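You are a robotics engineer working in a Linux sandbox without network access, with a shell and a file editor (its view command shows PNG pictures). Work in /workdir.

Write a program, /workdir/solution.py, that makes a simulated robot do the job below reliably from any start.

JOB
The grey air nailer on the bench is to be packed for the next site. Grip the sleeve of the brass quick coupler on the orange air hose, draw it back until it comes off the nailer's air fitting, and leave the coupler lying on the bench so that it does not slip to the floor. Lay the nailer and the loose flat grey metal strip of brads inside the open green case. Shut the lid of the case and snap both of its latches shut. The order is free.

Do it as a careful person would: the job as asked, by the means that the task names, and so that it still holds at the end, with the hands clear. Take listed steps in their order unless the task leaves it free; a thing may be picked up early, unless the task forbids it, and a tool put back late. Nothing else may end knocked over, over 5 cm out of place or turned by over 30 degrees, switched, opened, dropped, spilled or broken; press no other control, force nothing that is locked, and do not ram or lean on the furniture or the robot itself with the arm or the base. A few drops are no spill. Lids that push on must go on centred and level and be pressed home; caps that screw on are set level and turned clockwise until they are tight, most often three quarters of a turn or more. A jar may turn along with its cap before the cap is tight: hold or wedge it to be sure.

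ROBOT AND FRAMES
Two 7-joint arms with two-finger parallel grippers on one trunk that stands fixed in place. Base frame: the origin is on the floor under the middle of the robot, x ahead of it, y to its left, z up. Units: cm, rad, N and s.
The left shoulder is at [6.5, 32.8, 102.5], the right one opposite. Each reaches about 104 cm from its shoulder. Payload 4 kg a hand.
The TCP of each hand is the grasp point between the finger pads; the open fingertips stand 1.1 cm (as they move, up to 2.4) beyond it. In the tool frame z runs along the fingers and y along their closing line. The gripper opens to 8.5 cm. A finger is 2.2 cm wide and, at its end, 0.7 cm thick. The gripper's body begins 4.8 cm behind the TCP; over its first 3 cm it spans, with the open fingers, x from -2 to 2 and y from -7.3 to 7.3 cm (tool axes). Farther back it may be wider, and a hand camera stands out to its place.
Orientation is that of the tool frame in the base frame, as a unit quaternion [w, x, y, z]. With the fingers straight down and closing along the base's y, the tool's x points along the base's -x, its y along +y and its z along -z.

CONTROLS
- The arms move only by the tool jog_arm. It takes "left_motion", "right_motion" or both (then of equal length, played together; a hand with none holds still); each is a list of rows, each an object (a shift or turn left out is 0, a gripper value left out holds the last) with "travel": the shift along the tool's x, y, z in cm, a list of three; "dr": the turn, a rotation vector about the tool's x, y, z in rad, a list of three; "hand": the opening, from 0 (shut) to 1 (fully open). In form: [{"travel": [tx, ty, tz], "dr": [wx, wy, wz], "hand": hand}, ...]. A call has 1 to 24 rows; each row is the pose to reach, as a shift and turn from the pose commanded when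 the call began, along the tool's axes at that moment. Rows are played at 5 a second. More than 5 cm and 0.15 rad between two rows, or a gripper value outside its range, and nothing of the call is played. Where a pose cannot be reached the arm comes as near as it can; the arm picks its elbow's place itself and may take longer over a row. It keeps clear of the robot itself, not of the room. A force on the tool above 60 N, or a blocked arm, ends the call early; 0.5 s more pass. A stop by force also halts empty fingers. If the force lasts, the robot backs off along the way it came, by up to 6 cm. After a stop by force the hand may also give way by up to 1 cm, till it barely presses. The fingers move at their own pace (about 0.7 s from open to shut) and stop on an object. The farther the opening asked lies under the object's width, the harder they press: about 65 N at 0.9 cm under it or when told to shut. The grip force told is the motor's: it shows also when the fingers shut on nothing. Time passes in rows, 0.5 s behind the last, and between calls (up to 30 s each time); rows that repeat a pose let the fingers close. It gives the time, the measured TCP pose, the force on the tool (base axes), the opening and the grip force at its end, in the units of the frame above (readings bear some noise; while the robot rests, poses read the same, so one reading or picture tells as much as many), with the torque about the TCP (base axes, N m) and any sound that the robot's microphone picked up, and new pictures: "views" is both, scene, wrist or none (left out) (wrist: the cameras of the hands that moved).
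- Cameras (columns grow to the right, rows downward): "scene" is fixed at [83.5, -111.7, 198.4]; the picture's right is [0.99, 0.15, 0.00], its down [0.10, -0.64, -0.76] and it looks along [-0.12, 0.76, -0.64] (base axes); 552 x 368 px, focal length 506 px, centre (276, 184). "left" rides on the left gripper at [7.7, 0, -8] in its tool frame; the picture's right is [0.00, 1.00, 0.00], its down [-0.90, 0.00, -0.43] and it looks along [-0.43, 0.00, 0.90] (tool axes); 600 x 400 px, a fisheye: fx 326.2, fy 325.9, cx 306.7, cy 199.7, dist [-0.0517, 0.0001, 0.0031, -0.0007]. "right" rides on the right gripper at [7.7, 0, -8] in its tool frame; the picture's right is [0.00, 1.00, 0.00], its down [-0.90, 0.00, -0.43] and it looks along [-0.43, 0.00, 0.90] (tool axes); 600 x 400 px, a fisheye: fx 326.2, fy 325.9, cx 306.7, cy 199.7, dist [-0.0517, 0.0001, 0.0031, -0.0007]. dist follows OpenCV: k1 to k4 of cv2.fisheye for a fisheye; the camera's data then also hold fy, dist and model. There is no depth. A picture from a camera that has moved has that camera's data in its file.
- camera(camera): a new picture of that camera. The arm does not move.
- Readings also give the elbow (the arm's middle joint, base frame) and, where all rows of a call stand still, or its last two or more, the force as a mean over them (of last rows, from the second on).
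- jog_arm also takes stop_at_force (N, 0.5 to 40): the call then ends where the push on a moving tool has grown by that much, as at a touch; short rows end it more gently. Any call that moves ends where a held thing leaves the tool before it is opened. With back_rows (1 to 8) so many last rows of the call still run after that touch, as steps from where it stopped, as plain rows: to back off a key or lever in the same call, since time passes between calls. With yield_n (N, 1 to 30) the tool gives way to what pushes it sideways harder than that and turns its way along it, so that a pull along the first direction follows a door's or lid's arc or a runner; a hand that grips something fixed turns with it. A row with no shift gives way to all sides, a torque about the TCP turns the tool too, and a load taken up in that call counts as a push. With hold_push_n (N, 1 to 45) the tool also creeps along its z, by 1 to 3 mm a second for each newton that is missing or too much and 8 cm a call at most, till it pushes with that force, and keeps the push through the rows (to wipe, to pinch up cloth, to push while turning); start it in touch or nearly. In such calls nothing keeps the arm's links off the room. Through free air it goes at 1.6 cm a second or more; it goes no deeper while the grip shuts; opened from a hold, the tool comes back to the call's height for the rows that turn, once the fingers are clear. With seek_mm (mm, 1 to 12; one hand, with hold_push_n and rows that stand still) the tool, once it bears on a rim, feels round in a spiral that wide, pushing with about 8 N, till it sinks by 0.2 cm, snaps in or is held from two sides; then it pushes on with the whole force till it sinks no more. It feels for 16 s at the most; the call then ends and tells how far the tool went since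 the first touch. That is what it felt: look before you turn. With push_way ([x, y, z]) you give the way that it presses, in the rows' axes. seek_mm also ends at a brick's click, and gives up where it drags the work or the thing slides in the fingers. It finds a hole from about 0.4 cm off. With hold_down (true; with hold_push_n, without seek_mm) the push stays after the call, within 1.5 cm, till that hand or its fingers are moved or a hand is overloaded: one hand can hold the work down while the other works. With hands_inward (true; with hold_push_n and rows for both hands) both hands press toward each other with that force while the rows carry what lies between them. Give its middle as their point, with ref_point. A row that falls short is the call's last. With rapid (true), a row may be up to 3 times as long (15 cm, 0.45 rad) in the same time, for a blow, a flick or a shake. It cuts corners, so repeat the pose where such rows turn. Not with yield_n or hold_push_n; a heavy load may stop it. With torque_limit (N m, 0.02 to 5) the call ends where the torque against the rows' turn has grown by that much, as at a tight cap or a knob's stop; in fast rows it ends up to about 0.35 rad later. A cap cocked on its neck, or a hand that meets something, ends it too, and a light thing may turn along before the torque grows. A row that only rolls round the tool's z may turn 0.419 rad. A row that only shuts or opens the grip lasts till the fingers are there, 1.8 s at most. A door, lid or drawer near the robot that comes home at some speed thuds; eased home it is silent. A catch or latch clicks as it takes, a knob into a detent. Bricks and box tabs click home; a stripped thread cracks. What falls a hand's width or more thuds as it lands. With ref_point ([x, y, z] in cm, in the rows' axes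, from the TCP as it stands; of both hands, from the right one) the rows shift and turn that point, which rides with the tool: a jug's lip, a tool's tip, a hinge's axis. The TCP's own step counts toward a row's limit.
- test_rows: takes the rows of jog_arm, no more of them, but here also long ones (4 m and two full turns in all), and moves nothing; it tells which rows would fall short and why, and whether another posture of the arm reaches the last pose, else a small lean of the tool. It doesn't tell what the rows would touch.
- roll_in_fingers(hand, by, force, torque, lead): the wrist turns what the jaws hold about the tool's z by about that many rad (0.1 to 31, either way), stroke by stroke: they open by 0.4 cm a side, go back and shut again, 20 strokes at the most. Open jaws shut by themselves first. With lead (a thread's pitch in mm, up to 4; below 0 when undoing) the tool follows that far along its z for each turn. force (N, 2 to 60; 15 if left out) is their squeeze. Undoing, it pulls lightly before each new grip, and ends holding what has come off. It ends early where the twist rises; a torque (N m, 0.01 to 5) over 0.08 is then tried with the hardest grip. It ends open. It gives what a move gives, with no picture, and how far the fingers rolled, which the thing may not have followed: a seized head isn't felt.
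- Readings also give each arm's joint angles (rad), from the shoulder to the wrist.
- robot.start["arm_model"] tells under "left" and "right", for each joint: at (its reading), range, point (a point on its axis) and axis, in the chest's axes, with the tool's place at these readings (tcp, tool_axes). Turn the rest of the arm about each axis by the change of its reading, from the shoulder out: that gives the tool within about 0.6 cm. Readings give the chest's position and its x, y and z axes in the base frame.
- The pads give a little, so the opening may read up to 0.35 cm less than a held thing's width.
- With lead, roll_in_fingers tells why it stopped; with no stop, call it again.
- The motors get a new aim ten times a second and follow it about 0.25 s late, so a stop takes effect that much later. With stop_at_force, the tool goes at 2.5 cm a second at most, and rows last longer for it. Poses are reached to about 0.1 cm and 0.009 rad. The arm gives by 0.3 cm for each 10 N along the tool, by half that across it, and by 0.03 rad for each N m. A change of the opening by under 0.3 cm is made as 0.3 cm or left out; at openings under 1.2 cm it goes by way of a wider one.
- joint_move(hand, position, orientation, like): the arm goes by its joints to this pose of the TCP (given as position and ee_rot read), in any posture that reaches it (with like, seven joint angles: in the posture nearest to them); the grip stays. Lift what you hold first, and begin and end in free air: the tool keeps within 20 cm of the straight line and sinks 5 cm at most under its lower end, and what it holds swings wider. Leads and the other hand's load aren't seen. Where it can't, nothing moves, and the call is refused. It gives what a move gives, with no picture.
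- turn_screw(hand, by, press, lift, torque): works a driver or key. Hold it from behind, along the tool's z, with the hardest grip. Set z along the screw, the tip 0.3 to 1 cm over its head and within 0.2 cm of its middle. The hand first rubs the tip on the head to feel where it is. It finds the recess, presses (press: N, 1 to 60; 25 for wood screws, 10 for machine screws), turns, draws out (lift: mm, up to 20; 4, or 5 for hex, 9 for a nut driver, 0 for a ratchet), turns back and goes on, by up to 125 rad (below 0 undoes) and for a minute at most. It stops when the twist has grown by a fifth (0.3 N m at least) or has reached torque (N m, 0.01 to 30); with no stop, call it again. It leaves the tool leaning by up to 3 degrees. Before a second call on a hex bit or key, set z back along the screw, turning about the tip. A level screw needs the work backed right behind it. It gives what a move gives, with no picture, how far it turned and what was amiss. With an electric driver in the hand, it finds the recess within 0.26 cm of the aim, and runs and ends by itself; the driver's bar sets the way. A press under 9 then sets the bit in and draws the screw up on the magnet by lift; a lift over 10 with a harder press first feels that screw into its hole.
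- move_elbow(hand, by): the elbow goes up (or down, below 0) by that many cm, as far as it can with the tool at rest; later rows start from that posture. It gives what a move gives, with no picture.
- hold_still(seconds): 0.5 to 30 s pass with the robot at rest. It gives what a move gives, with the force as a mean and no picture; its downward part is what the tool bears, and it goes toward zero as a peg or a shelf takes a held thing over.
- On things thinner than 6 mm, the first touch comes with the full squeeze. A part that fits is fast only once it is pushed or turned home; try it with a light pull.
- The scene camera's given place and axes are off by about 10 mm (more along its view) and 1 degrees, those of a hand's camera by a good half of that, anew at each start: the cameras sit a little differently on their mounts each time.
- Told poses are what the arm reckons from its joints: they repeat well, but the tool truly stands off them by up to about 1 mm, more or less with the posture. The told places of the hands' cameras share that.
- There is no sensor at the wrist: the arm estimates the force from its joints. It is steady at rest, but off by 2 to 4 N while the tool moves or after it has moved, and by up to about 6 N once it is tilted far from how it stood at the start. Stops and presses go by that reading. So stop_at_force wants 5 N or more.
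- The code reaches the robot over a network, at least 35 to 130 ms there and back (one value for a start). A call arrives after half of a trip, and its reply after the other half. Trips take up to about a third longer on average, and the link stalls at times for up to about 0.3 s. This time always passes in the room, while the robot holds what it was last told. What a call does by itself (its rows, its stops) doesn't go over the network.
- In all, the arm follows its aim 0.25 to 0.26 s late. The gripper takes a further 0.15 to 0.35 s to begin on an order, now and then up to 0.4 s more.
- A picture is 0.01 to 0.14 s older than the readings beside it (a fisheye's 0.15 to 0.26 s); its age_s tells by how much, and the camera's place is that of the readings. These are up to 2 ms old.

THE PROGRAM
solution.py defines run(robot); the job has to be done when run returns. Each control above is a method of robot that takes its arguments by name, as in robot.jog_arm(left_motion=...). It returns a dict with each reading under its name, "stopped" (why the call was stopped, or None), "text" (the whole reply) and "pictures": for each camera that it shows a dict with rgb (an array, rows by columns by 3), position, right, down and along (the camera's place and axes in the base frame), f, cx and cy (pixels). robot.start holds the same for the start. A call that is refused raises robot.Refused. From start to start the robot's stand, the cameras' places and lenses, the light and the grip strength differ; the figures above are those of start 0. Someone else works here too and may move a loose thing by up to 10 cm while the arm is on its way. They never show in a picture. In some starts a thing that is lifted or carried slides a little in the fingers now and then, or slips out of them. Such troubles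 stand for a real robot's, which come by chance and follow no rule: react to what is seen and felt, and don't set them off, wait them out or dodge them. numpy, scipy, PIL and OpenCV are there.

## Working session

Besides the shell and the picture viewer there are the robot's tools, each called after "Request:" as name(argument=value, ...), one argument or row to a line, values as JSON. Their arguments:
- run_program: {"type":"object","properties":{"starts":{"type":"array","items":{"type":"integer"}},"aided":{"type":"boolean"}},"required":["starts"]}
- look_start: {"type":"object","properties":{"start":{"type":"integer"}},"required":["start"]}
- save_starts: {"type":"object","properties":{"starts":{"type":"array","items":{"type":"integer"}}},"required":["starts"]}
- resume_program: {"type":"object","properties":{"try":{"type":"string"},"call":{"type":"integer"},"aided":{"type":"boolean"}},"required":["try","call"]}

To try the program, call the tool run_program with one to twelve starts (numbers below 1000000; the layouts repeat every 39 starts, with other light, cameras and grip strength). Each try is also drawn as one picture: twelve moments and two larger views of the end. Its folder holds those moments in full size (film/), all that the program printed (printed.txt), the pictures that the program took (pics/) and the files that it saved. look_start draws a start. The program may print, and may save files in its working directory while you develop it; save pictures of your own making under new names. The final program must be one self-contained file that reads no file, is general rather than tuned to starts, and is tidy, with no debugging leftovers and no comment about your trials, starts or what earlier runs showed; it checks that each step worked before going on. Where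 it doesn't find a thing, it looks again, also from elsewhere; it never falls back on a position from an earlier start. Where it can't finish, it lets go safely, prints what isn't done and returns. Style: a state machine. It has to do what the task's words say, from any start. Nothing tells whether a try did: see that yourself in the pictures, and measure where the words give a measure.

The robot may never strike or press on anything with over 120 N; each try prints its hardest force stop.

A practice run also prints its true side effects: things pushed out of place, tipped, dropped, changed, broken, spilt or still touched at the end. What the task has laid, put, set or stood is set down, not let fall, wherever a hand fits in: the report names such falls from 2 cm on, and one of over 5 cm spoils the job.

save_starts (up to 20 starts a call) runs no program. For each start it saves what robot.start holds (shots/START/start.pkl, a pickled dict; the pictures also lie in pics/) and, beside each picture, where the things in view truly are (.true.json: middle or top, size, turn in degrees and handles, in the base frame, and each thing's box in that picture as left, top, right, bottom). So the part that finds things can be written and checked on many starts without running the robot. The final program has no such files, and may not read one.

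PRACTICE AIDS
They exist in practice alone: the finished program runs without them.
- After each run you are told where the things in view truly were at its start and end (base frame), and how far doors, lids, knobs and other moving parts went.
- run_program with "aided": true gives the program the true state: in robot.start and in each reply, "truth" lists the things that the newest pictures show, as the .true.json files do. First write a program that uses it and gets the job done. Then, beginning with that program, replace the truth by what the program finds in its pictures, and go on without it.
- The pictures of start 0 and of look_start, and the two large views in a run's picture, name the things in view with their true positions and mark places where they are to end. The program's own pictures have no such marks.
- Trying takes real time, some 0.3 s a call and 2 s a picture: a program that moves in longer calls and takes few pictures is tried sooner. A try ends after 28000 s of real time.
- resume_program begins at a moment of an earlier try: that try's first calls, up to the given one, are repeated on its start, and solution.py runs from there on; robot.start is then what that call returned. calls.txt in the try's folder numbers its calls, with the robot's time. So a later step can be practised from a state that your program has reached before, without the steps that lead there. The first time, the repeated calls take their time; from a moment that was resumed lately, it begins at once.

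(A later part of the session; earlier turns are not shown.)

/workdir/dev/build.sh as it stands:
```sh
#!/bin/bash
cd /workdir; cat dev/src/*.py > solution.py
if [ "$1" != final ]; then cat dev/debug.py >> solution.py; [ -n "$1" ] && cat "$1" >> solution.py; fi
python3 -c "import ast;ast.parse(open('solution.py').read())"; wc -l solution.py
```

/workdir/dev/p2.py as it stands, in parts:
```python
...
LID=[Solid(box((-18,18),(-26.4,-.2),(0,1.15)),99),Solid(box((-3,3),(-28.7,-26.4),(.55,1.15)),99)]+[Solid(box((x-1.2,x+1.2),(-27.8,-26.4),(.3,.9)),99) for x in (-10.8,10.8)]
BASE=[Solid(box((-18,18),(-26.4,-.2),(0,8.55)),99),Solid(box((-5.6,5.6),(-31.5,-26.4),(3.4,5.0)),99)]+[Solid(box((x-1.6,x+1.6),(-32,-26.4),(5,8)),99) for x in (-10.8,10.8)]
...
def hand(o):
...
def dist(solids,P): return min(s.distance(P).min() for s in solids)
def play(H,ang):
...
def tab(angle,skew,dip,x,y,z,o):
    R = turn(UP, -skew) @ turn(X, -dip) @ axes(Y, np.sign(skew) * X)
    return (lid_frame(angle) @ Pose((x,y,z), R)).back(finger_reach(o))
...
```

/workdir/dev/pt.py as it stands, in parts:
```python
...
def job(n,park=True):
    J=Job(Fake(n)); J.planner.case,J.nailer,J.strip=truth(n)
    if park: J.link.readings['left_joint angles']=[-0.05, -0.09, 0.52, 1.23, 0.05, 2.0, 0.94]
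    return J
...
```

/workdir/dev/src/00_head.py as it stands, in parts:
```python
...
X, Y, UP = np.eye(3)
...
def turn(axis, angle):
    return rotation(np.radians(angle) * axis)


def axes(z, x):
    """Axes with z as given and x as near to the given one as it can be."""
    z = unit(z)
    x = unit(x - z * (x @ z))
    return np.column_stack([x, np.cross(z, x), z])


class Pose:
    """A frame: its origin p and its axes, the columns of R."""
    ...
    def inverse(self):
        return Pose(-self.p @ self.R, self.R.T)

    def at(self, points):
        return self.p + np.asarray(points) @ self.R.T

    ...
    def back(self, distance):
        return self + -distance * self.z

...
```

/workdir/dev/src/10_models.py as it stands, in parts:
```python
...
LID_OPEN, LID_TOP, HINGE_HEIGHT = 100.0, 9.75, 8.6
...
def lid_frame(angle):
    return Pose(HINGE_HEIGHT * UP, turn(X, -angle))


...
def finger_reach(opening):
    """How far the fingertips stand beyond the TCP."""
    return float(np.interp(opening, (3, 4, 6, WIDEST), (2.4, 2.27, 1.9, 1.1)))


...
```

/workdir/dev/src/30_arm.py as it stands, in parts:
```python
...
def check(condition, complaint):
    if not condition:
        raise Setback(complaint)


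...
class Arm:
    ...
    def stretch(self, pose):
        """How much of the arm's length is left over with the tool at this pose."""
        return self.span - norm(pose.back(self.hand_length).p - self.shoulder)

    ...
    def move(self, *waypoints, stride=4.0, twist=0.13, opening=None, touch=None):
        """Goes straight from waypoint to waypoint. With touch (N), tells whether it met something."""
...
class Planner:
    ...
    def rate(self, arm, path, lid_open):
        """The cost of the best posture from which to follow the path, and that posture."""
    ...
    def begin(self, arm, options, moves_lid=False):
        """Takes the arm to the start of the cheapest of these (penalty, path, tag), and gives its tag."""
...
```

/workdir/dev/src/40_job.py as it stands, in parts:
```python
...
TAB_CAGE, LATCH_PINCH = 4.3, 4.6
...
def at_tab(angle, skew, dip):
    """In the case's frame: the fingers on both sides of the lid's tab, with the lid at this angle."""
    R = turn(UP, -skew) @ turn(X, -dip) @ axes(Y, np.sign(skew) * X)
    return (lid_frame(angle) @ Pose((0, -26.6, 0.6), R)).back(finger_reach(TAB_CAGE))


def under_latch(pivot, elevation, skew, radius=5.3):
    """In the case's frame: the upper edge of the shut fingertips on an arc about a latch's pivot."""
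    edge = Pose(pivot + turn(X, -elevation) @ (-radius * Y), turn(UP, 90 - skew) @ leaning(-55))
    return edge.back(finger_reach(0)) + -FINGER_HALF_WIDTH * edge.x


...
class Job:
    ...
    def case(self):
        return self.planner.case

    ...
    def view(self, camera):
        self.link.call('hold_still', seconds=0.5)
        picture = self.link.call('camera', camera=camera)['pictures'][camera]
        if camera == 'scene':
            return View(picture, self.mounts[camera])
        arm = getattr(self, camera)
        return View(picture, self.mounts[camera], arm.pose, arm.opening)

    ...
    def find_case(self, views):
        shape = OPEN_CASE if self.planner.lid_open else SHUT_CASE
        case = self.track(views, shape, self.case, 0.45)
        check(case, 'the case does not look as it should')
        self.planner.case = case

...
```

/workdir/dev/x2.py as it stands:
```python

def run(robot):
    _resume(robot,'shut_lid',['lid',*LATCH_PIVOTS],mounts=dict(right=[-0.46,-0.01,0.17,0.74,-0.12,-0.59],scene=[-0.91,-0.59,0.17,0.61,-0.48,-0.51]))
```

```bash
cd /workdir; head -c 29000 dev/src/40_job.py
```

```text
# ---------------------------------------------------------------- the hand's poses at the things

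def leaning(lean, camera_side=1):
    """Fingers down and closing along y; the wrist leans toward x by this angle."""
    return turn(Y, lean) @ axes(-UP, camera_side * X)


def heading(direction):
    """Level axes whose x points this way."""
    return axes(UP, direction)


TAB_CAGE, LATCH_PINCH = 4.3, 4.6

# In the nailer's frame: upright, where the handle is nearest to the centre of mass and still clear of the trigger.
ON_HANDLE = Pose((-2.4, 0, -0.1), leaning(0, -1))


def at_tab(angle, skew, dip):
    """In the case's frame: the fingers on both sides of the lid's tab, with the lid at this angle."""
    R = turn(UP, -skew) @ turn(X, -dip) @ axes(Y, np.sign(skew) * X)
    return (lid_frame(angle) @ Pose((0, -26.6, 0.6), R)).back(finger_reach(TAB_CAGE))


def under_latch(pivot, elevation, skew, radius=5.3):
    """In the case's frame: the upper edge of the shut fingertips on an arc about a latch's pivot."""
    edge = Pose(pivot + turn(X, -elevation) @ (-radius * Y), turn(UP, 90 - skew) @ leaning(-55))
    return edge.back(finger_reach(0)) + -FINGER_HALF_WIDTH * edge.x


def over_latch(pivot, lean, camera_side):
    """In the case's frame: one fingertip on the lid, the other one before the raised latch."""
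    tips = Pose((pivot[0], pivot[1] - 2.7 + LATCH_PINCH / 2, LID_TOP), leaning(lean, camera_side))
    return tips.back(finger_reach(LATCH_PINCH)) + FINGER_HALF_WIDTH * abs(tips.x[2]) * UP


# ---------------------------------------------------------------- the job

class Job:
    """The state machine. Each state is a method that returns the next one."""

    VISITS = 8

    def __init__(self, robot):
        self.link = Link(robot)
        self.left, self.right = Arm(self.link, 'left'), Arm(self.link, 'right')
        self.planner = Planner((self.left, self.right))
        self.mounts = {'scene': Pose(), 'left': Pose(), 'right': Pose()}
        self.nailer = self.strip = self.sleeve = self.edge = None
        self.berth = self.held = None
        self.to_do = ['strip', 'coupler', 'nailer', 'lid', *LATCH_PIVOTS]

    def run(self):
        retry = {self.uncouple: self.grip_nailer, self.stow_nailer: self.grip_nailer,
                 self.stow_strip: self.slide_strip, self.snap_latch: self.raise_latch}
        state, visits = self.survey, {}
        while state:
            visits[state] = visits.get(state, 0) + 1
            if visits[state] > self.VISITS:
                break
            try:
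                state = state()
            except Setback as setback:
                print(f'{state.__name__}: {setback}')
                self.let_go()
                state = retry.get(state, state)
        self.withdraw()
        print(f'not done: {", ".join(self.to_do)}' if self.to_do else 'the nailer is packed')

    def done(self, part):
        if part in self.to_do:
            self.to_do.remove(part)

    # ---- where things are

    @property
    def case(self):
        return self.planner.case

    @property
    def bench(self):
        return self.case.p[2]

    def in_case(self, shape, pose):
        corners = self.case.local(pose.at(shape.corners))
        return (np.all(np.abs(corners - CASE_MIDDLE)[:, :2] < (CASE_SIDES[1], -CASE_MIDDLE[1]))
                and corners[:, 2].max() < CASE_RIM - 0.5)

    def view(self, camera):
        self.link.call('hold_still', seconds=0.5)
        picture = self.link.call('camera', camera=camera)['pictures'][camera]
        if camera == 'scene':
            return View(picture, self.mounts[camera])
        arm = getattr(self, camera)
        return View(picture, self.mounts[camera], arm.pose, arm.opening)

    def look(self, spot, distance, rolls=(0, 45, -45, 90, -90), lean=0):
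        """Points the right hand at a spot, and gives its camera's view."""
        away = heading(spot - self.right.shoulder)
        options = []
        for more, roll in itertools.product((0, 12, 24, 36), rolls):
            pose = Pose(spot, away @ leaning(-lean - more) @ turn(UP, roll)).back(distance)
            options.append((more / 6, [pose], None))
        self.planner.begin(self.right, options)
        if self.right.opening < WIDEST - 0.5:
            self.right.grip(WIDEST)
        return self.view('right')

    @staticmethod
    def track(views, shape, guess, need, spread=ON_BENCH):
        """The thing's pose at or near the guess, or None."""
        pose, score = best_fit(views, shape, [guess], spread)
        if score < need + 0.15:
            pose, score = max((pose, score), seek(views, shape, guess.p, 14, spread), key=lambda found: found[1])
        return pose if score >= need else None

    def search(self, shape, height, last, need):
        """Looks for a thing where it was last, then where the scene camera sees it, then around the case."""
        spots = [self.case.at((x, y, height)) for x in (-35, 0, -58, 35) for y in (-18, 2) if x or y < 0]
        spots = [None] + spots if last is None else [last.p, None] + spots
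        for spot in spots:
            if spot is None:
                spot = seek([self.view('scene')], shape, np.array([50, -15, self.bench + height]), 50)[0].p
            try:
                view = self.look(spot, 20)
            except Setback:
                continue
            if self.nailer and shape is not NAILER:
                view.without(NAILER, self.nailer)
            spot = np.array([*spot[:2], self.bench + height])
            pose, score = seek([view], shape, spot, 24)
            if score >= need:
                return pose
        raise Setback('it is nowhere to be seen')

    def find_case(self, views):
        shape = OPEN_CASE if self.planner.lid_open else SHUT_CASE
        case = self.track(views, shape, self.case, 0.45)
        check(case, 'the case does not look as it should')
        self.planner.case = case

    # ---- resting and letting go

    def park(self, arm):
        side = np.sign(arm.shoulder[1])
        place = arm.shoulder + (20, 16 * side, 24)
        if norm(arm.pose.p - place) > 3:
            self.planner.begin(arm, [(0, [Pose(place, turn(UP, 40 * side + roll) @ leaning(0))], None)
                                     for roll in (0, 60, -60)])

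    def let_go(self):
        """Sets down what the hands hold, and draws them back."""
        for arm in (self.left, self.right):
            try:
                if self.case and arm.pose.p[2] < self.bench + 20:
                    if arm.opening > 1 and arm.reading('gripper_force') > 4:
                        arm.shift((self.bench - arm.pose.p[2]) * UP, touch=7)
                        arm.grip(min(arm.opening + 2, WIDEST))
                    arm.move(arm.reaching(arm.pose, 4), touch=25)
                    arm.move(arm.reaching(arm.pose + 8 * UP), touch=25)
            except Setback as setback:
                print(f'letting go: {setback}')

    def withdraw(self):
        for arm in (self.left, self.right):
            try:
                if self.case:
                    self.park(arm)
            except Setback as setback:
                print(f'withdrawing: {setback}')

    # ---- states

    def survey(self):
        """Finds the case, the nailer and the bench's height, and how the cameras sit on their mounts."""
        self.mounts = dict.fromkeys(self.mounts, Pose())
        scene = self.view('scene')
        ahead = (self.left.shoulder + self.right.shoulder) / 2 + (45, 0, -12)
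        case, score = seek([scene], OPEN_CASE, ahead, 80, AT_ANY_HEIGHT)
        if score < 0.45:
            self.right.shift(np.array([-4, -6, 3]))
            raise Setback('the case is not in sight')
        self.planner.case = case
        nailer, score = seek([scene], NAILER, case.at(CASE_MIDDLE) + NAILER_AXIS_HEIGHT * UP, 60)
        self.park(self.left)
        if score < 0.55:
            nailer = self.search(NAILER, NAILER_AXIS_HEIGHT, None, 0.5)
        inside, beside = case.at(CASE_MIDDLE + 5 * UP), nailer.at(NAILER_MIDDLE)
        views = [self.look(inside, 28, (-50,), 25), self.look(inside, 24, (60,), 35),
                 self.look((inside + beside) / 2, 26, (0,), 25),
                 self.look(beside, 17, (-70,)), self.look(beside, 17, (70,))]
        case = seek(views, OPEN_CASE, case.p, 6, AT_ANY_HEIGHT)[0]
        nailer = seek(views[2:], NAILER, nailer.p + (case.p - self.case.p), 13, AT_ANY_HEIGHT)[0]
        things = [OPEN_CASE, NAILER]
        case, nailer = fit(views, things, [case, nailer], AT_ANY_HEIGHT, (3, 3, 2, 2, 2) + (1,) * 5, calibrate=True)
        check(agreement(views, OPEN_CASE, case) > 0.55 and agreement(views[2:], NAILER, nailer) > 0.55,
              'the views do not agree')
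        fit([scene], things, [case, nailer], np.zeros(6), (3, 3, 3, 2, 2, 1, 1, 1), calibrate=True)
        self.mounts.update(right=views[0].mount, scene=scene.mount)
        self.planner.case, self.nailer = case, nailer
        views = [view.without(NAILER, nailer) for view in views[2:]]
        strip, score = seek(views, STRIP, nailer.p - NAILER_AXIS_HEIGHT * UP, 32)
        self.strip = strip if score > 0.6 else None
        return self.find_edge

    def locate_strip(self):
        strip = self.strip and self.track([self.look(self.strip.p, 14).without(NAILER, self.nailer)],
                                          STRIP, self.strip, 0.55)
        self.strip = strip or self.search(STRIP, 0, self.strip, 0.75)

    def find_edge(self):
        """Feels for the bench's edge at two places between the strip and the robot."""
        right = self.right
        self.locate_strip()
        frame = Pose(self.strip.p, heading(self.strip.p))
        toward_case = np.sign(frame.local(self.case.at(CASE_MIDDLE))[1])

        def tip(out, aside, height):
            return (frame @ Pose((-out, aside * toward_case, height), leaning(0))).back(finger_reach(0))
        self.planner.begin(right, [(0, [tip(11, 0, 10), tip(17, 0, -1), tip(5, 8, -1)], None)])
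        right.grip(0)
        touches = []
        for aside in (0, 8):
            for out in (11, 16, 21, 26):
                right.move(tip(out, aside, 3))
                if not right.move(tip(out, aside, -1), touch=7):
                    break
                right.move(tip(out, aside, 3))
            else:
                raise Setback('the bench has no edge here')
            check(right.move(tip(-2, aside, -1), touch=7), 'the edge was not felt')
            touches.append(right.pose.p)
            right.shift(-2 * frame.x)
            right.shift(4 * UP)
        right.shift(7 * UP)
        inward = level(np.cross(touches[1] - touches[0], UP) * toward_case)
        check(inward @ frame.x > 0.7, 'the two touches give no likely edge')
        gap = FINGER_HALF_WIDTH * (inward @ frame.x) + FINGER_THICKNESS * abs(inward @ frame.y)
        middle = np.mean(touches, axis=0) + gap * inward
        self.edge = Pose([*middle[:2], self.bench], heading(inward))
        return self.slide_strip

    def strip_by_edge(self):
        """The strip's pose with its x toward the bench's inside, its depth behind the edge and its skew."""
        strip = self.strip @ Pose(R=turn(UP, 180 * (self.strip.x @ self.edge.x < 0)))
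        return strip, self.edge.local(strip.p)[0], abs(np.degrees(np.arcsin(strip.x @ self.edge.y)))

    def room(self, points):
        """How far these points are from the nailer and the case, at the least."""
        return min(NAILER.distance(self.nailer.local(points)).min(), OPEN_CASE.distance(self.case.local(points)).min())

    def slide_strip(self):
        """Slides the flat strip under two fingertips: first square to the edge, then a third over it."""
        right = self.right
        self.locate_strip()
        if self.in_case(STRIP, self.strip):
            self.done('strip')
            return self.grip_nailer
        strip, depth, skew = self.strip_by_edge()
        if skew < 10 and 0.7 < depth < 2.6:
            return self.stow_strip
        along = self.edge.local(strip.p)[1]
        places = [self.edge @ Pose((5.5, along + aside, 0)) for aside in sorted(range(-25, 26), key=abs)]
        if skew < 25 and depth < 8:
            way, presses = [places[0] + -3.8 * self.edge.x], [(3.0, 1.6)]
        else:
            place = max(places, key=lambda place: min(self.room(place.p + 3 * UP), 8))
            # The strip follows a turn of the fingers only while it slides, so it goes round in small circles.
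            way = [pose + 1.2 * turn(UP, 40 * k) @ X
                   for k, pose in enumerate(Pose(place.p, strip.R).steps_to(place, twist=0.08))]
            way, presses = [Pose(place.p, strip.R), *way, place], [(7.0, 0), (4.0, 1.8), (4.0, -1.8)]
        options = []
        for (opening, seat), roll in itertools.product(presses, (90, -90)):
            press = Pose((seat, 0, 0.2), turn(UP, roll) @ leaning(0)).back(finger_reach(opening))
            fingers = (strip @ press).at(finger_points(opening))
            tips = self.edge.local(strip.at([(seat + opening * side, 0, 0) for side in (-0.5, 0.5)]))
            penalty = abs(seat) + 10 * max(1 - self.room(fingers), 0) + 10 * max(1 - tips[:, 0].min(), 0)
            path = [right.reaching(strip @ press, 10)] + [pose @ press for pose in [strip] + way]
            options.append((penalty, path, (opening, press)))
        opening, press = self.planner.begin(right, options)
        right.move((strip @ press).back(5), opening=opening)
        strip, score = best_fit([self.view('right')], STRIP, [strip], ON_BENCH)
        check(score > 0.5, 'the strip has moved')
        start = strip @ press
        right.move(start.back(1.5), touch=10)
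        check(right.lower(start), 'the fingertips did not come down on the strip')
        right.shift(-0.45 * UP)
        sunk = (right.pose.p[2] - start.p[2]) * UP
        right.move(*(pose @ press + sunk for pose in way), stride=1, twist=0.09)
        self.strip = way[-1]
        right.shift(2 * UP, stride=1)
        right.shift(8 * UP)
        return self.slide_strip

    def stow_strip(self):
        """Takes the strip by its overhanging end and lays it on the floor of the case."""
        right = self.right
        strip, depth, skew = self.strip_by_edge()
        outside = FINGER_HALF_WIDTH + 0.5 + 3.5 * np.sin(np.radians(skew))
        grip = Pose((-depth - outside, 0, 1.5), leaning(0))
        near = np.sign(self.case.local(right.shoulder)[0])
        high = CASE_RIM + 3
        options = []
        for penalty, x in ((0, -9 * near), (5, 5.5 * near), (10, 9.5 * near)):
            berth = Pose((x, -15.5, CASE_FLOOR + 0.9), turn(UP, 90))
            way = [strip, strip + 1.5 * UP, strip + 2 * UP + 2 * self.edge.x, strip + high * UP + 4 * self.edge.x,
                   self.case @ berth + (high - berth.p[2]) * UP, self.case @ berth]
            path = [right.reaching(pose @ grip) for pose in [strip + 10 * UP] + way[:-1]] + [way[-1] @ grip]
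            options.append((penalty, path, (berth, path)))
        berth, (_, start, *lift, over, _) = self.planner.begin(right, options)
        right.move(start.back(5), opening=5.2)
        seen, score = best_fit([self.view('right')], STRIP, [strip], ON_BENCH)
        check(score > 0.5 and norm(seen.p - strip.p) < 0.8, 'the strip has moved')
        check(not right.move(start, touch=8), 'the fingers met something beside the strip')
        right.grip(STRIP_WIDTH - 0.32)
        check(right.holds(STRIP_WIDTH), 'the fingers missed the strip')
        right.move(*lift, stride=1.5)
        check(right.holds(STRIP_WIDTH), 'the strip slipped out')
        self.strip = None
        right.move(over, stride=3)
        check(right.holds(STRIP_WIDTH), 'the strip slipped out')
        self.find_case([self.view('right'), self.view('scene')])
        goal = self.case @ berth @ grip
        right.move(right.reaching(goal + 9 * UP), right.reaching(goal + 3 * UP), stride=2)
        check(right.holds(STRIP_WIDTH), 'the strip slipped out')
        check(right.lower(goal), 'the strip did not come down on the floor of the case')
        right.grip(STRIP_WIDTH + 1)
        right.move(right.reaching(right.pose + 12 * UP))
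        self.strip = self.track([self.view('right')], STRIP, self.case @ berth + -0.9 * UP, 0.45)
        check(self.strip and self.in_case(STRIP, self.strip), 'the strip does not lie in the case')
        self.done('strip')
        return self.grip_nailer

    def nailer_way(self, nailer, berth):
        """The hand's poses that turn the nailer low beside the case, raise it, and take it over its berth."""
        def posed(middle, R):
            return Pose(middle - R @ NAILER_MIDDLE, R)
        start, goal = self.case.inverse() @ nailer, berth.at(NAILER_MIDDLE)
        middle, low, high = start.at(NAILER_MIDDLE), NAILER_AXIS_HEIGHT + 2.5, NAILER_AXIS_HEIGHT + CASE_RIM + 3
        if abs(middle[0]) < 28:
            pivot = np.array([middle[0], goal[1] - 4, high])
            way = [start + max(high - middle[2], 1) * UP]
        else:
            pivot = np.array([35 * np.sign(middle[0]), -10, low])
            way = [start + max(low - middle[2], 0) * UP]
        way += [posed(pivot, pose.R) for pose in [start] + Pose(R=start.R).steps_to(Pose(R=berth.R))]
        way.append(posed(np.array([np.clip(pivot[0], -32, 32), goal[1], high]), berth.R))
        way.append(posed(np.array([*goal[:2], high]), berth.R))
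        return [self.right.reaching(self.case @ pose @ ON_HANDLE) for pose in way]

    def grip_nailer(self):
        """Takes the nailer by its handle, in a posture from which the arm also reaches a berth in the case."""
        right = self.right
        if self.nailer is None:
            self.nailer = self.search(NAILER, NAILER_AXIS_HEIGHT, self.held and right.pose, 0.55)
        if self.in_case(NAILER, self.nailer) and 'coupler' not in self.to_do:
            self.done('nailer')
            return self.shut_lid
        near = np.sign(self.case.local(right.shoulder)[0])
        options = []
        for angle in (0, 90, 180, 270):
            R = turn(UP, angle)
            play = np.array([CASE_SIDES[1] - 3, -CASE_MIDDLE[1] - 2.2, 0]) - np.abs(R @ NAILER_HALF_SIZE)
            middle = CASE_MIDDLE + (near * play[0], -play[1], CASE_FLOOR + NAILER_AXIS_HEIGHT)
            berth = Pose(middle - R @ NAILER_MIDDLE, R)
            strip = (self.case @ berth).local(self.strip.at(STRIP.solids[0].beads))
            grip = self.nailer @ ON_HANDLE
            path = [right.reaching(grip, 13), grip, *self.nailer_way(self.nailer, berth), self.case @ berth @ ON_HANDLE]
            options.append((6 * (NAILER.distance(strip).min() < 0.3), path, berth))
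        self.berth = self.planner.begin(right, options)
        right.grip(6.2)
        expected, self.nailer = self.nailer, self.track([self.view('right')], NAILER, self.nailer, 0.5)
        check(self.nailer, 'the nailer is gone')
        if norm(self.nailer.p - expected.p) > 3 or norm(self.nailer.twist_to(expected)) > 0.2:
            return self.grip_nailer
        expected, self.nailer = self.nailer, None
        right.move(right.reaching(expected @ ON_HANDLE, 7), right.reaching(expected @ ON_HANDLE, 4.5), touch=10)
        check(not right.move(expected @ ON_HANDLE, touch=10), 'the fingers met something beside the handle')
        nailer, score = best_fit([self.view('right')], NAILER, [expected], ON_BENCH)
        check(score > 0.3 and norm(nailer.p - expected.p) < 1, 'the nailer has moved')
        right.grip(0)
        check(right.holds(HANDLE_WIDTH), 'the fingers missed the handle')
        self.held = right.pose.inverse() @ expected
        return self.uncouple if 'coupler' in self.to_do else self.stow_nailer

    def uncouple(self):
        """While the right hand holds the nailer, the left one draws the sleeve back and lays it down."""
        left, sleeve = self.left, self.right.pose @ self.held @ SLEEVE_ON_NAILER
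        grips = [sleeve @ Pose((0.3, 0, 0), leaning(lean)).back(0.9) for lean in (25, 15)]
        grip = self.planner.begin(left, [(k, [pose.back(12), pose, pose + 7 * sleeve.x], pose)
                                         for k, pose in enumerate(grips)])
        left.move(grip.back(5), opening=5)
        check(not left.move(grip, touch=10), 'the fingers met something beside the sleeve')
        left.grip(0)
        check(left.holds(SLEEVE_WIDTH), 'the fingers missed the sleeve')
        self.link.sounds.clear()
        slack = left.force @ sleeve.x
        for pull in (3, 1, 1, 1, 1):
            left.shift(pull * sleeve.x, stride=0.5)
            if self.link.heard('pop') or abs(left.force @ sleeve.x - slack) < 5:
                break
        else:
            raise Setback('the coupler does not come off')
        check(left.holds(SLEEVE_WIDTH), 'the fingers slid off the sleeve')
        left.move(grip + 4 * sleeve.x)
        left.lower(left.pose + -1.2 * UP)
        self.sleeve = left.pose @ grip.inverse() @ sleeve
        left.grip(4.5)
        left.move(left.pose.back(12))
        check(self.track([self.view('left')], SLEEVE, self.sleeve, 0.4), 'the coupler does not lie where it was put')
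        self.done('coupler')
        self.park(left)
        return self.stow_nailer

    def check_hold(self, view):
        """Makes sure that the nailer still lies in the hand as it was taken."""
        check(self.right.holds(HANDLE_WIDTH), 'the nailer slipped out')
        expected = self.right.pose @ self.held
        nailer, score = best_fit([view], NAILER, [expected], BETWEEN_FINGERS)
        drift = norm(nailer.at(NAILER.corners) - expected.at(NAILER.corners), axis=1).max()
        check(score > 0.3 and drift < 1.5, 'the nailer has shifted in the fingers')

    def stow_nailer(self):
        """Carries the nailer round the lid and sets it down in the case."""
        right = self.right
        lift, *turning, raised, _ = self.nailer_way(right.pose @ self.held, self.berth)
        right.move(lift, stride=1.5)
        self.check_hold(self.view('right'))
        right.move(*turning, raised, stride=3)
        view = self.view('right')
        self.check_hold(view)
        self.find_case([view, self.view('scene')])
        goal = self.case @ self.berth @ self.held.inverse()
        over = goal + (raised.p[2] - goal.p[2]) * UP
        right.move(over + (right.pose.p - over.p) @ self.case.x * self.case.x, right.reaching(over), stride=3)
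        check(right.holds(HANDLE_WIDTH), 'the nailer slipped out')
        check(not right.move(right.reaching(goal + 4 * UP), touch=8) and right.lower(goal),
              'the nailer did not come down on the floor of the case')
        right.grip(5)
        right.move(right.reaching(right.pose + 6 * UP), right.reaching(right.pose, 14))
        self.nailer = self.track([self.view('right')], NAILER, self.case @ self.berth, 0.45)
        check(self.nailer and self.in_case(NAILER, self.nailer), 'the nailer does not lie in the case')
        self.done('nailer')
        return self.shut_lid

    def shut_lid(self):
        """Leads the lid down with its tab between the open fingers, so that it cannot fall."""
        right = self.right
        views = [self.look(self.case.at(CASE_MIDDLE + 5 * UP), 26, (0, 45, -45), 25), self.view('scene')]
        scores = [best_fit(views, shape, [self.case], ON_BENCH)[1] for shape in (OPEN_CASE, SHUT_CASE)]
        self.planner.lid_open = scores[0] > scores[1]
        self.find_case(views)
        if not self.planner.lid_open:
            self.done('lid')
            return self.raise_latch
        side = -np.sign(self.case.local(right.shoulder)[0])
        options = []
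        for k, (skew, dip) in enumerate(((50, -10), (60, -20), (70, -30), (72, -38))):
            arc = [self.case @ at_tab(angle, side * np.interp(angle, (0, LID_OPEN), (12, skew)),
                                      np.interp(angle, (0, LID_OPEN), (28, dip)))
                   for angle in (*range(int(LID_OPEN), 9, -5), 6, 0)]
            entry = arc[0].back(2) + 4 * UP
            options.append((k, [entry.back(5), entry, *arc], (entry, arc)))
        entry, arc = self.planner.begin(right, options, moves_lid=True)
        right.move(entry, opening=TAB_CAGE)
        check(not right.move(arc[0], touch=7), 'the fingers met the lid')
        right.move(*arc[1:7], stride=1.3)
        right.move(*arc[7:-1], stride=2.5)
        right.move(arc[-1], stride=0.25)
        right.move(arc[-1].back(9))
        right.shift(8 * UP)
        self.planner.lid_open = agreement([self.view('scene')], OPEN_CASE, self.case) > 0.7
        return self.shut_lid

    def raise_latch(self):
        """Swings the next open latch up against its keeper with the shut fingers."""
        right, latch = self.right, next(part for part in self.to_do if part in LATCH_PIVOTS)
        pivot = LATCH_PIVOTS[latch]
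        side = -np.sign(self.case.local(right.shoulder)[0])

        def sweep(skew):
            arc = [under_latch(pivot, elevation, skew) for elevation in range(-10, 71, 10)]
            before = under_latch(pivot, -10, skew, 10)
            return [self.case @ pose for pose in (before + 12 * UP, before, *arc, arc[-1].back(8))]
        skew = self.planner.begin(right, [(skew / 10, sweep(side * skew), side * skew) for skew in (0, 15, 30)])
        self.find_case([self.view('right')])
        hover, before, *arc, away = sweep(skew)
        right.grip(0)
        right.move(hover, before)
        self.link.sounds.clear()
        right.move(*arc, touch=12)
        right.move(away, away + 7 * UP)
        return self.snap_latch

    def snap_latch(self):
        """Pins the case down with one finger, and squeezes the raised latch home with the other."""
        right, latch = self.right, next(part for part in self.to_do if part in LATCH_PIVOTS)
        side = np.sign(self.case.local(right.shoulder)[0])
        pinches = [(lean / 10, over_latch(LATCH_PIVOTS[latch], side * lean, camera_side))
                   for lean in (0, 15, 28) for camera_side in (1, -1)]
        pinch = self.planner.begin(right, [(penalty, [self.case @ pose + 11 * UP, self.case @ pose], pose)
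                                           for penalty, pose in pinches])
        right.grip(LATCH_PINCH)
        self.find_case([self.view('right')])
        pinch = self.case @ pinch
        right.move(pinch + 3.5 * UP)
        check(right.lower(pinch), 'the finger did not come down on the lid')
        rest = right.force[2]
        for opening, press in zip(np.arange(LATCH_PINCH - 0.4, 2, -0.4), (22, 26, 30, 34, 38, 42)):
            for _ in range(4):
                missing = press - (right.force[2] - rest)
                if missing > 3 and not self.link.heard('click'):
                    right.shift(-min(missing / 25, 0.7) * UP, stride=0.4)
            if self.link.heard('click'):
                break
            right.grip(opening)
        right.shift(1.5 * UP, stride=0.5)
        right.move(pinch + 11 * UP, opening=LATCH_PINCH)
        check(self.link.heard('click'), f'the {latch} did not click')
        self.done(latch)
        return self.raise_latch if self.to_do else None


def run(robot):
    Job(robot).run()
```

```bash
cd /workdir; cat dev/pt.py; echo ------; cat dev/p2.py; echo ------; cat dev/p3.py; echo -----; cat dev/vt.py; ls runs
```

```text
import glob,json,sys,time,pickle
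exec(''.join(open(f).read() for f in sorted(glob.glob('/workdir/dev/src/*.py'))))
np.set_printoptions(precision=2,suppress=True,linewidth=200)
class Fake:
    class Refused(Exception): pass
    def __init__(s,n): s.start=pickle.load(open(f'/workdir/shots/{n}/start.pkl','rb'))
def tcase(t):
    R=turn(UP,t['yaw']); return Pose(np.array([*t['centre'][:2],90])+15.88*R[:,1],R)
def tnailer(t):
    R=turn(UP,t['yaw']-90); return Pose(np.array(t['centre'])-4*R[:,1]+2.9*R[:,0],R)
def tstrip(t): return Pose([*t['centre'][:2],t['centre'][2]-0.1],turn(UP,t['yaw']))
def truth(s):
    T={t['name']:t for t in json.load(open(f'/workdir/shots/{s}/pics/000_scene.true.json'))['things']}
    return tcase(T['sanding case']),tnailer(T['brad nailer']),(tstrip(T['brad strip']) if 'brad strip' in T else None)
def job(n,park=True):
    J=Job(Fake(n)); J.planner.case,J.nailer,J.strip=truth(n)
    if park: J.link.readings['left_joint angles']=[-0.05, -0.09, 0.52, 1.23, 0.05, 2.0, 0.94]
    return J
def wr(arm,pose): return norm(pose.back(arm.hand_length).p-arm.shoulder)
------
exec(open('/workdir/dev/pt.py').read())
LID=[Solid(box((-18,18),(-26.4,-.2),(0,1.15)),99),Solid(box((-3,3),(-28.7,-26.4),(.55,1.15)),99)]+[Solid(box((x-1.2,x+1.2),(-27.8,-26.4),(.3,.9)),99) for x in (-10.8,10.8)]
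BASE=[Solid(box((-18,18),(-26.4,-.2),(0,8.55)),99),Solid(box((-5.6,5.6),(-31.5,-26.4),(3.4,5.0)),99)]+[Solid(box((x-1.6,x+1.6),(-32,-26.4),(5,8)),99) for x in (-10.8,10.8)]
def grid(xs,ys,zs,h=.25):
    return np.array(list(itertools.product(*[np.linspace(a,b,max(2,int(abs(b-a)/h)+1)) for a,b in (xs,ys,zs)])))
def hand(o):
    t=finger_reach(o); P=[]
    for s in (-1,1):
        P.append(grid((-1.1,1.1),(s*o/2,s*(o/2+.75)),(t-3.75,t)))
        for k in np.linspace(0,1,8):
            P.append(grid((-1.4,1.4),(s*(o/2+.3),s*(o/2+1.4+1.9*k)),(t-3.2-1.4*k,)*2,.4))
            a=o/2+.3+(1.3-o/2)*k
            P.append(grid((-1.95,1.95),(s*a,s*(o/2+3.3+(6.8-o/2-3.3)*k)),(t-4.6-5*k,)*2,.4))
    for z in np.arange(-8,-26,-1.):
        a=np.linspace(0,6.28,40); P.append(np.c_[3.9*np.cos(a),4.5*np.sin(a),a*0+z])
    P.append(grid((5,10),(-2.5,2.5),(-11,-7),1))
    return np.vstack(P)
def dist(solids,P): return min(s.distance(P).min() for s in solids)
def play(H,ang):
    d=lambda a: dist(LID,lid_frame(a).inverse().at(H))
    if d(ang)<0: 
        free=[a for a in ang+np.arange(-4,4.1,.25) if d(a)>0]
        if not free: return 'JAM'
        a0=min(free,key=lambda a:abs(a-ang))
    else: a0=ang
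    lo=next((a for a in np.arange(a0,ang-16,-.25) if d(a)<0),-99); hi=next((a for a in np.arange(a0,ang+16,.25) if d(a)<0),199)
    return f'{lo-ang:5.1f}/{hi-ang:4.1f}'
def tab(angle,skew,dip,x,y,z,o):
    R = turn(UP, -skew) @ turn(X, -dip) @ axes(Y, np.sign(skew) * X)
    return (lid_frame(angle) @ Pose((x,y,z), R)).back(finger_reach(o))
if __name__=='__main__':
  Js={n:job(n) for n in (0,1)}
  for o,keys in [(4.3,{100:(78,-30,0.3,-27.9,1.4),80:(70,-20,0,-27.5,1.1),40:(40,5,0,-26.6,.6),0:(12,28,0,-26.6,.6)}),
                 (4.3,{100:(78,-28,0.0,-27.8,1.5),0:(12,28,0,-26.6,.6)})]:
    P=hand(o); ks=sorted(keys); print(o,keys); arc=[]
    for ang in (100,90,80,70,60,45,30,15,6,3,0):
        par=[np.interp(ang,ks,[keys[k][i] for k in ks]) for i in range(5)]
        T=tab(ang,*par,o); H=T.at(P); F=lid_frame(ang); arc.append(T)
        print(ang,'clear %.2f base %.2f'%(dist(LID,F.inverse().at(H)),dist(BASE,H)),'|',*[play(H+d,ang) for d in (0,-.6*F.y,.5*F.y,.7*X,-.7*X)],'| stretch %.1f'%Js[0].right.stretch(Js[0].case@T))
    for n,J in Js.items(): print('cost',n,J.planner.rate(J.right,[J.case@T for T in arc],False))
    T=arc[0]; F=lid_frame(100)
    print('entry',[round(dist(LID,F.inverse().at((T+-k*F.y).at(P))),2) for k in (0,.5,1,2,3,4)], [round(dist(LID,F.inverse().at(T.back(k).at(P))),2) for k in (0,.5,1,2,3,4,6,8)])
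------
__name__='x'
exec(open('/workdir/dev/p2.py').read())
J=job(0); F=lid_frame(100); Fi=F.inverse()
def T_(skew,dip,roll,x,y,z,o):
    R = turn(UP, -skew) @ turn(X, -dip) @ axes(Y, X)@turn(UP,roll)
    return (F @ Pose((x,y,z), R)).back(finger_reach(o))
for o in (4.3,5.5):
  P=hand(o); P=P[P[:,2]>-14]
  for skew,dip,roll,x,z in itertools.product((68,78),(-26,-34),(0,15,-15),(0.5,),(1.4,2.0)):
    T=T_(skew,dip,roll,x,-28,z,o); H=T.at(P); L=Fi.at(H)
    ys=np.arange(-2,1.3,.2)
    free=[dist(LID,L+(0,d,0))>0 for d in ys]
    def caged(d): return all(any(dist(LID[:2],L+(0,d,s*k))<0 for k in (1,1.5,2,2.5,3,3.5)) for s in (-1,1))
    hi=max([d for d,f in zip(ys,free) if f],default=-9)
    lo=next((d for d in ys if caged(d)),9)
    mid=(lo+hi)/2
    zz=[k for k in np.arange(-2,2.1,.2) if dist(LID,L+(0,mid,k))>0]
    print(o,skew,dip,roll,x,z,'window %.1f y %.1f'%(hi-lo,mid-28),'z free',np.round([min(zz,default=9),max(zz,default=9)],1),'stretch %.1f'%J.right.stretch(J.case@T))
-----
import glob,json,sys,time
exec(''.join(open(f).read() for f in sorted(glob.glob('/workdir/dev/src/[012]*.py'))))
from PIL import Image
np.set_printoptions(precision=2,suppress=True,linewidth=200)
def pic(path):
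    c=json.load(open(path.replace('.png','.json'))); c['rgb']=np.array(Image.open(path).convert('RGB'))
    for k in ('position','right','down','along'): c[k]=np.array(c[k],float)
    return c
CAM=Pose((7.7,0,-8),np.column_stack([(0,1,0),unit(np.array([-.9026,0,-.4307])),unit(np.array([-.4307,0,.9026]))]))
def view(path,mount=Pose(),opening=8.5):
    c=pic(path); hand=None
    if c.get('model')=='fisheye':
        hand=Pose(c['position'],np.column_stack([c[k] for k in ('right','down','along')]))@CAM.inverse()
    v=View(c,mount,hand,opening); v.path=path; return v
def yaw(p): return np.degrees(np.arctan2(p.x[1],p.x[0]))
def tcase(t):
    R=turn(UP,t['yaw']); return Pose(np.array([*t['centre'][:2],90])+15.88*R[:,1],R)
def tnailer(t):
    R=turn(UP,t['yaw']-90); return Pose(np.array(t['centre'])-4*R[:,1]+2.9*R[:,0],R)
def tstrip(t): return Pose([*t['centre'][:2],t['centre'][2]-0.1],turn(UP,t['yaw']))
def truth(s):
    T={t['name']:t for t in json.load(open(f'/workdir/shots/{s}/pics/000_scene.true.json'))['things']}
    return tcase(T['sanding case']),tnailer(T['brad nailer']),(tstrip(T['brad strip']) if 'brad strip' in T else None)
def draw(v,items,sc=2,mode='rgb'):
    im=v.lens['rgb'].copy() if mode=='rgb' else np.repeat((np.nan_to_num(v.maps[mode],nan=0.3)*255).astype(np.uint8)[...,None],3,2)
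    if mode=='rgb': im[np.isnan(v.maps['grey'])]//=2
    im=cv2.resize(im,None,fx=sc,fy=sc,interpolation=cv2.INTER_CUBIC)
    for sh,po in items:
        P,sl,gap,con=v.edge_gaps(sh,po,1)
        for uv,g,c in zip(v.project(P),gap,con):
            cv2.circle(im,tuple(((uv+.5)*sc).astype(int)),1,(0,255,0) if abs(g)<1 and c>.3 else (255,0,0) if c>.3 and g>0 else (0,90,255) if c>.3 else (255,255,0),-1)
    return im
def sheet(ims,cols,out='/workdir/view/m.png'):
    h=max(i.shape[0] for i in ims); w=max(i.shape[1] for i in ims); W=np.zeros((h*((len(ims)+cols-1)//cols),w*cols,3),np.uint8)
    for k,i in enumerate(ims): W[h*(k//cols):h*(k//cols)+i.shape[0],w*(k%cols):w*(k%cols)+i.shape[1]]=i
    Image.fromarray(W).save(out)
def mnt(v):
    m=v.told.inverse()@v.camera; return np.r_[m.p,np.degrees(Rotation.from_matrix(m.R).as_rotvec())]
003_start1
004_start1
005_start1
006_start1
007_start1
008_start1
009_start1
010_start1
011_start1
012_start0
013_start0
014_start0
015_start0
016_start0
017_start0
018_start0
019_start0
```

```bash
cd /workdir; cat > dev/p4.py <<'EOF'
__name__='x'
exec(open('/workdir/dev/p2.py').read())
Js={n:job(n) for n in (0,1,2)}
for keys in [{100:(75,-32,0.5,-28.2,1.3,5.2),80:(70,-20,0,-27.5,1.1,5.0),40:(40,5,0,-26.6,.6,4.3),0:(12,28,0,-26.6,.6,4.3)},
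             {100:(75,-32,0.5,-28.2,1.3,5.0),80:(68,-20,0,-27.5,1.1,5.0),40:(40,5,0,-26.6,.6,5.0),0:(12,28,0,-26.6,.9,5.0)},
             {100:(75,-32,0.5,-28.2,1.3,4.6),80:(68,-20,0,-27.5,1.1,4.6),40:(40,5,0,-26.6,.6,4.6),0:(12,28,0,-26.6,.7,4.6)}]:
    ks=sorted(keys); print(keys); arc=[]
    for ang in (100,90,80,70,60,45,30,15,6,3,0):
        par=[np.interp(ang,ks,[keys[k][i] for k in ks]) for i in range(6)]
        P=hand(par[5])
        T=tab(ang,*par); H=T.at(P); F=lid_frame(ang); arc.append(T)
        print(ang,'clear %.2f base %.2f'%(dist(LID,F.inverse().at(H)),dist(BASE,H)),'|',*[play(H+d,ang) for d in (0,-.6*F.y,.5*F.y,.7*X,-.7*X)],'| stretch %.1f'%Js[0].right.stretch(Js[0].case@T))
    for n,J in Js.items(): print('cost',n,J.planner.rate(J.right,[J.case@T for T in arc],False))
    T=arc[0]; F=lid_frame(100); P=hand(keys[100][5])
    print('entry',[round(dist(LID,F.inverse().at((T+-k*F.y).at(P))),2) for k in (0,.5,1,2,3,4)], [round(Js[0].right.stretch(Js[0].case@(T+-k*F.y)),1) for k in (0,2,4,6)])
EOF
python3 dev/p4.py
```

```text
{100: (75, -32, 0.5, -28.2, 1.3, 5.2), 80: (70, -20, 0, -27.5, 1.1, 5.0), 40: (40, 5, 0, -26.6, 0.6, 4.3), 0: (12, 28, 0, -26.6, 0.6, 4.3)}
100 clear 0.63 base 26.51 |  -3.0/ 2.5  -3.0/ 2.5  -2.0/ 2.2  -3.0/ 1.8  -3.0/ 3.2 | stretch 3.4
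90 clear 0.81 base 26.42 |  -3.0/ 2.8  -3.5/ 2.8  -1.8/ 2.8  -3.0/ 2.2  -3.0/ 3.5 | stretch 7.1
80 clear 0.40 base 25.09 |  -2.2/ 3.2  -3.8/ 3.2  -1.0/ 3.0  -2.2/ 2.8  -2.2/ 3.8 | stretch 10.7
70 clear 0.77 base 23.47 |  -3.0/ 3.2  -4.0/ 3.5  -3.0/ 3.2  -3.0/ 3.0  -3.0/ 3.5 | stretch 12.7
60 clear 1.46 base 21.33 |  -3.2/ 3.5  -4.2/ 3.5  -3.2/ 3.2  -3.2/ 3.2  -3.2/ 3.5 | stretch 15.0
45 clear 1.45 base 16.84 |  -3.5/ 3.8  -4.0/ 3.5  -3.5/ 3.8  -3.5/ 3.8  -3.5/ 3.8 | stretch 18.7
30 clear 1.23 base 11.33 |  -3.2/ 3.5  -3.5/ 3.5  -3.0/ 3.5  -3.2/ 3.5  -3.2/ 3.5 | stretch 22.0
15 clear 0.97 base 4.99 |  -2.8/ 3.2  -3.2/ 3.2  -2.5/ 3.5  -2.8/ 3.2  -2.8/ 3.2 | stretch 23.6
6 clear 0.85 base 1.11 |  -2.5/ 3.2  -3.0/ 3.2  -2.0/ 3.2  -2.5/ 3.2  -2.5/ 3.2 | stretch 23.3
3 clear 0.77 base 0.89 |  -2.5/ 3.2  -3.2/ 3.0  -2.0/ 3.2  -2.5/ 3.2  -2.5/ 3.2 | stretch 23.0
0 clear 0.79 base 0.96 |  -2.5/ 3.0  -3.0/ 3.0  -2.0/ 3.2  -2.5/ 3.0  -2.5/ 3.0 | stretch 22.5
cost 0 (np.float64(5.080414601735927), array([ 0.71,  0.83,  0.32,  0.58,  0.51,  0.68, -0.77]))
cost 1 (np.float64(9.919482645597117), array([-1.89, -0.36, -1.44,  1.79,  0.54,  0.25, -0.94]))
cost 2 (np.float64(4.375616767129019), array([ 0.72,  0.66,  0.27,  0.91,  0.73,  0.55, -0.95]))
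entry [np.float64(0.63), np.float64(0.64), np.float64(0.77), np.float64(1.25), np.float64(1.45), np.float64(2.01)] [np.float64(3.4), np.float64(2.1), np.float64(0.8), np.float64(-0.5)]
{100: (75, -32, 0.5, -28.2, 1.3, 5.0), 80: (68, -20, 0, -27.5, 1.1, 5.0), 40: (40, 5, 0, -26.6, 0.6, 5.0), 0: (12, 28, 0, -26.6, 0.9, 5.0)}
100 clear 0.55 base 26.51 |  -2.8/ 2.0  -3.0/ 2.2  -2.0/ 2.0  -2.8/ 1.2  -2.8/ 3.0 | stretch 3.4
90 clear 0.76 base 26.40 |  -3.2/ 2.8  -3.2/ 3.0  -2.5/ 2.5  -3.2/ 2.0  -3.2/ 3.5 | stretch 6.8
80 clear 0.50 base 25.19 |  -2.8/ 3.2  -3.8/ 3.5  -1.0/ 3.0  -2.8/ 2.8  -2.8/ 3.8 | stretch 10.1
70 clear 1.03 base 23.52 |  -3.2/ 3.5  -4.2/ 3.5  -3.2/ 3.2  -3.2/ 3.0  -3.2/ 3.8 | stretch 12.3
60 clear 1.63 base 21.30 |  -3.8/ 3.8  -4.5/ 3.8  -3.8/ 3.8  -3.8/ 3.8  -3.8/ 4.0 | stretch 14.8
45 clear 1.75 base 16.63 |  -4.0/ 4.2  -4.8/ 4.2  -4.0/ 4.2  -4.0/ 4.2  -4.0/ 4.2 | stretch 18.6
30 clear 1.45 base 11.12 |  -3.8/ 4.2  -4.0/ 4.2  -3.5/ 4.5  -3.8/ 4.2  -3.8/ 4.2 | stretch 21.9
15 clear 1.08 base 4.88 |  -3.0/ 4.5  -3.5/ 4.2  -2.8/ 4.5  -3.0/ 4.5  -3.0/ 4.5 | stretch 23.5
6 clear 0.93 base 1.14 |  -2.8/ 4.5  -3.5/ 4.5  -2.5/ 4.5  -2.8/ 4.5  -2.8/ 4.5 | stretch 23.2
3 clear 0.88 base 1.04 |  -2.8/ 4.5  -3.2/ 4.5  -2.2/ 4.5  -2.8/ 4.5  -2.8/ 4.5 | stretch 22.8
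0 clear 0.80 base 1.12 |  -2.8/ 4.5  -3.2/ 4.5  -2.2/ 4.5  -2.8/ 4.5  -2.8/ 4.5 | stretch 22.4
cost 0 (np.float64(5.142360968479181), array([ 0.71,  0.83,  0.31,  0.58,  0.52,  0.68, -0.78]))
cost 1 (np.float64(9.471203294241706), array([-2.  , -0.62, -1.23,  1.79, -0.9 ,  0.34,  0.34]))
cost 2 (np.float64(4.384527858248079), array([ 0.65,  0.65,  0.09,  0.9 ,  0.91,  0.6 , -1.03]))
entry [np.float64(0.55), np.float64(0.58), np.float64(0.68), np.float64(1.22), np.float64(1.37), np.float64(2.01)] [np.float64(3.4), np.float64(2.1), np.float64(0.9), np.float64(-0.4)]
{100: (75, -32, 0.5, -28.2, 1.3, 4.6), 80: (68, -20, 0, -27.5, 1.1, 4.6), 40: (40, 5, 0, -26.6, 0.6, 4.6), 0: (12, 28, 0, -26.6, 0.7, 4.6)}
100 clear 0.41 base 26.51 |  -2.5/ 1.8  -2.5/ 2.0  -1.5/ 1.5  -2.5/ 1.0  -2.5/ 2.5 | stretch 3.4
90 clear 0.69 base 26.43 |  -3.0/ 2.2  -3.0/ 2.5  -2.0/ 2.2  -3.0/ 1.5  -3.0/ 2.8 | stretch 6.9
80 clear 0.52 base 25.24 |  -2.5/ 2.8  -3.2/ 2.8  -2.2/ 2.8  -2.5/ 2.2  -2.5/ 3.2 | stretch 10.2
70 clear 1.07 base 23.61 |  -2.8/ 3.0  -3.8/ 3.2  -2.8/ 3.0  -2.8/ 2.8  -2.8/ 3.2 | stretch 12.4
60 clear 1.43 base 21.41 |  -3.2/ 3.2  -4.0/ 3.5  -3.2/ 3.2  -3.2/ 3.2  -3.2/ 3.5 | stretch 14.8
45 clear 1.55 base 16.77 |  -3.8/ 3.8  -4.2/ 3.8  -3.5/ 4.0  -3.8/ 3.8  -3.8/ 3.8 | stretch 18.6
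30 clear 1.35 base 11.24 |  -3.5/ 3.8  -3.8/ 3.8  -3.2/ 4.0  -3.5/ 3.8  -3.5/ 3.8 | stretch 22.0
15 clear 1.02 base 4.93 |  -3.0/ 3.8  -3.5/ 3.8  -2.5/ 3.8  -3.0/ 3.8  -3.0/ 3.8 | stretch 23.6
6 clear 0.91 base 1.06 |  -2.8/ 3.8  -3.2/ 3.5  -2.2/ 3.8  -2.8/ 3.8  -2.8/ 3.8 | stretch 23.2
3 clear 0.81 base 0.95 |  -2.8/ 3.8  -3.2/ 3.5  -2.2/ 3.8  -2.8/ 3.8  -2.8/ 3.8 | stretch 22.9
0 clear 0.82 base 1.03 |  -2.8/ 3.8  -3.2/ 3.5  -2.0/ 3.8  -2.8/ 3.8  -2.8/ 3.8 | stretch 22.5
cost 0 (np.float64(5.084925371509577), array([ 0.7 ,  0.83,  0.29,  0.58,  0.56,  0.68, -0.79]))
cost 1 (np.float64(9.11339217886777), array([-2.02, -0.67, -1.19,  1.79, -1.03,  0.4 ,  0.45]))
cost 2 (np.float64(4.357060397415058), array([ 0.68,  0.65,  0.16,  0.91,  0.85,  0.58, -1.01]))
entry [np.float64(0.41), np.float64(0.5), np.float64(0.51), np.float64(1.17), np.float64(1.2), np.float64(2.02)] [np.float64(3.4), np.float64(2.2), np.float64(0.9), np.float64(-0.4)]
```

```bash
cd /workdir; cat > dev/p5.py <<'EOF'
__name__='x'
exec(open('/workdir/dev/p2.py').read())
J=job(0)
par=(75,-32,0.3,-28.2,1.3,5.2)
T=tab(100,*par); F=lid_frame(100); P=hand(par[5])
for name,d in {'back3 up3':-3*T.z-3*F.y,'back2 up3':-2*T.z-3*F.y,'back4 up2':-4*T.z-2*F.y,'x-3 up3':-3*X-3*F.y,'x-4 up2':-4*X-2*F.y,'x-5 up 1.5':-5*X-1.5*F.y,'back 5':-5*T.z}.items():
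    print(name,np.round([dist(LID,F.inverse().at((T+k*d).at(P))) for k in np.linspace(0,2,11)],2),np.round([J.right.stretch(J.case@(T+k*d)) for k in (0,.5,1,1.5,2)],1))
print(T.R, T.p)
EOF
python3 dev/p5.py
```

```text
back3 up3 [0.69 0.71 0.79 1.14 1.72 2.45 3.18 3.68 4.   4.63 5.29] [3.4 3.3 3.1 2.8 2.5]
back2 up3 [0.69 0.75 0.81 1.13 1.55 2.23 2.73 2.94 3.55 4.17 4.86] [3.4 3.  2.6 2.1 1.6]
back4 up2 [0.69 0.74 0.78 0.82 1.1  1.67 2.25 2.9  3.56 4.21 4.82] [3.4 3.9 4.3 4.6 4.8]
x-3 up3 [0.69 0.95 1.22 1.45 1.45 1.45 1.67 2.18 2.78 3.38 3.98] [3.4 3.1 2.7 2.2 1.7]
x-4 up2 [0.69 0.9  1.12 1.26 1.45 1.45 1.45 1.45 1.78 2.33 2.98] [3.4 3.6 3.7 3.7 3.6]
x-5 up 1.5 [0.69 0.86 0.9  0.92 1.12 1.42 1.45 1.97 1.92 1.74 1.88] [3.4 3.9 4.3 4.6 4.8]
back 5 [0.69 0.69 0.69 0.69 0.86 1.14 1.42 1.52 1.52 1.67 1.92] [3.4 4.8 6.1 7.3 8.5]
[[ 0.26  0.51  0.82]
 [ 0.17 -0.86  0.48]
 [ 0.95  0.01 -0.31]] [-1.38  5.19 36.78]
```

```bash
cd /workdir; python3 - <<'EOF'
import re
p='dev/src/40_job.py'; s=open(p).read()
s=s.replace("TAB_CAGE, LATCH_PINCH = 4.3, 4.6","TAB_CAGE, LATCH_PINCH = 5.0, 4.6")
old=s[s.index("def at_tab("):s.index("def under_latch(")]
new='''def at_tab(angle, side):
    """In the case's frame: the fingers on both sides of the lid's tab, with the lid at this angle.

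    They come along the edge of the upright lid, toward x times side, and from the front of the shut one.
    """
    skew, dip, y, z = (np.interp(angle, (0, 40, 80, LID_OPEN), values) for values in (
        (12, 40, 69, 75), (28, 5, -20, -32), (-26.6, -26.6, -27.5, -28.2), (0.9, 0.6, 1.1, 1.3)))
    R = turn(UP, -side * skew) @ turn(X, -dip) @ axes(Y, side * X)
    return (lid_frame(angle) @ Pose((0, y, z), R)).back(finger_reach(TAB_CAGE))


'''
s=s.replace(old,new)
old=s[s.index("        options = []\n        for k, (skew, dip) in"):s.index("        right.move(*arc[1:7], stride=1.3)")]
new='''        arc = [at_tab(angle, side) for angle in (*range(int(LID_OPEN), 9, -5), 6, 0)]
        way = [arc[0].back(9) + 4.5 * UP, arc[0].back(4) + 2 * UP, *arc]
        self.planner.begin(right, [(0, [self.case @ pose for pose in way], way)], moves_lid=True)
        self.find_case(views + [self.view('right')])
        _, entry, *arc = (self.case @ pose for pose in way)
        right.move(entry, opening=TAB_CAGE)
        check(not right.move(arc[0], touch=7), 'the fingers met the lid')
'''
s=s.replace(old,new)
open(p,'w').write(s)
EOF
dev/build.sh dev/x2.py
```

```text
1204 solution.py
```

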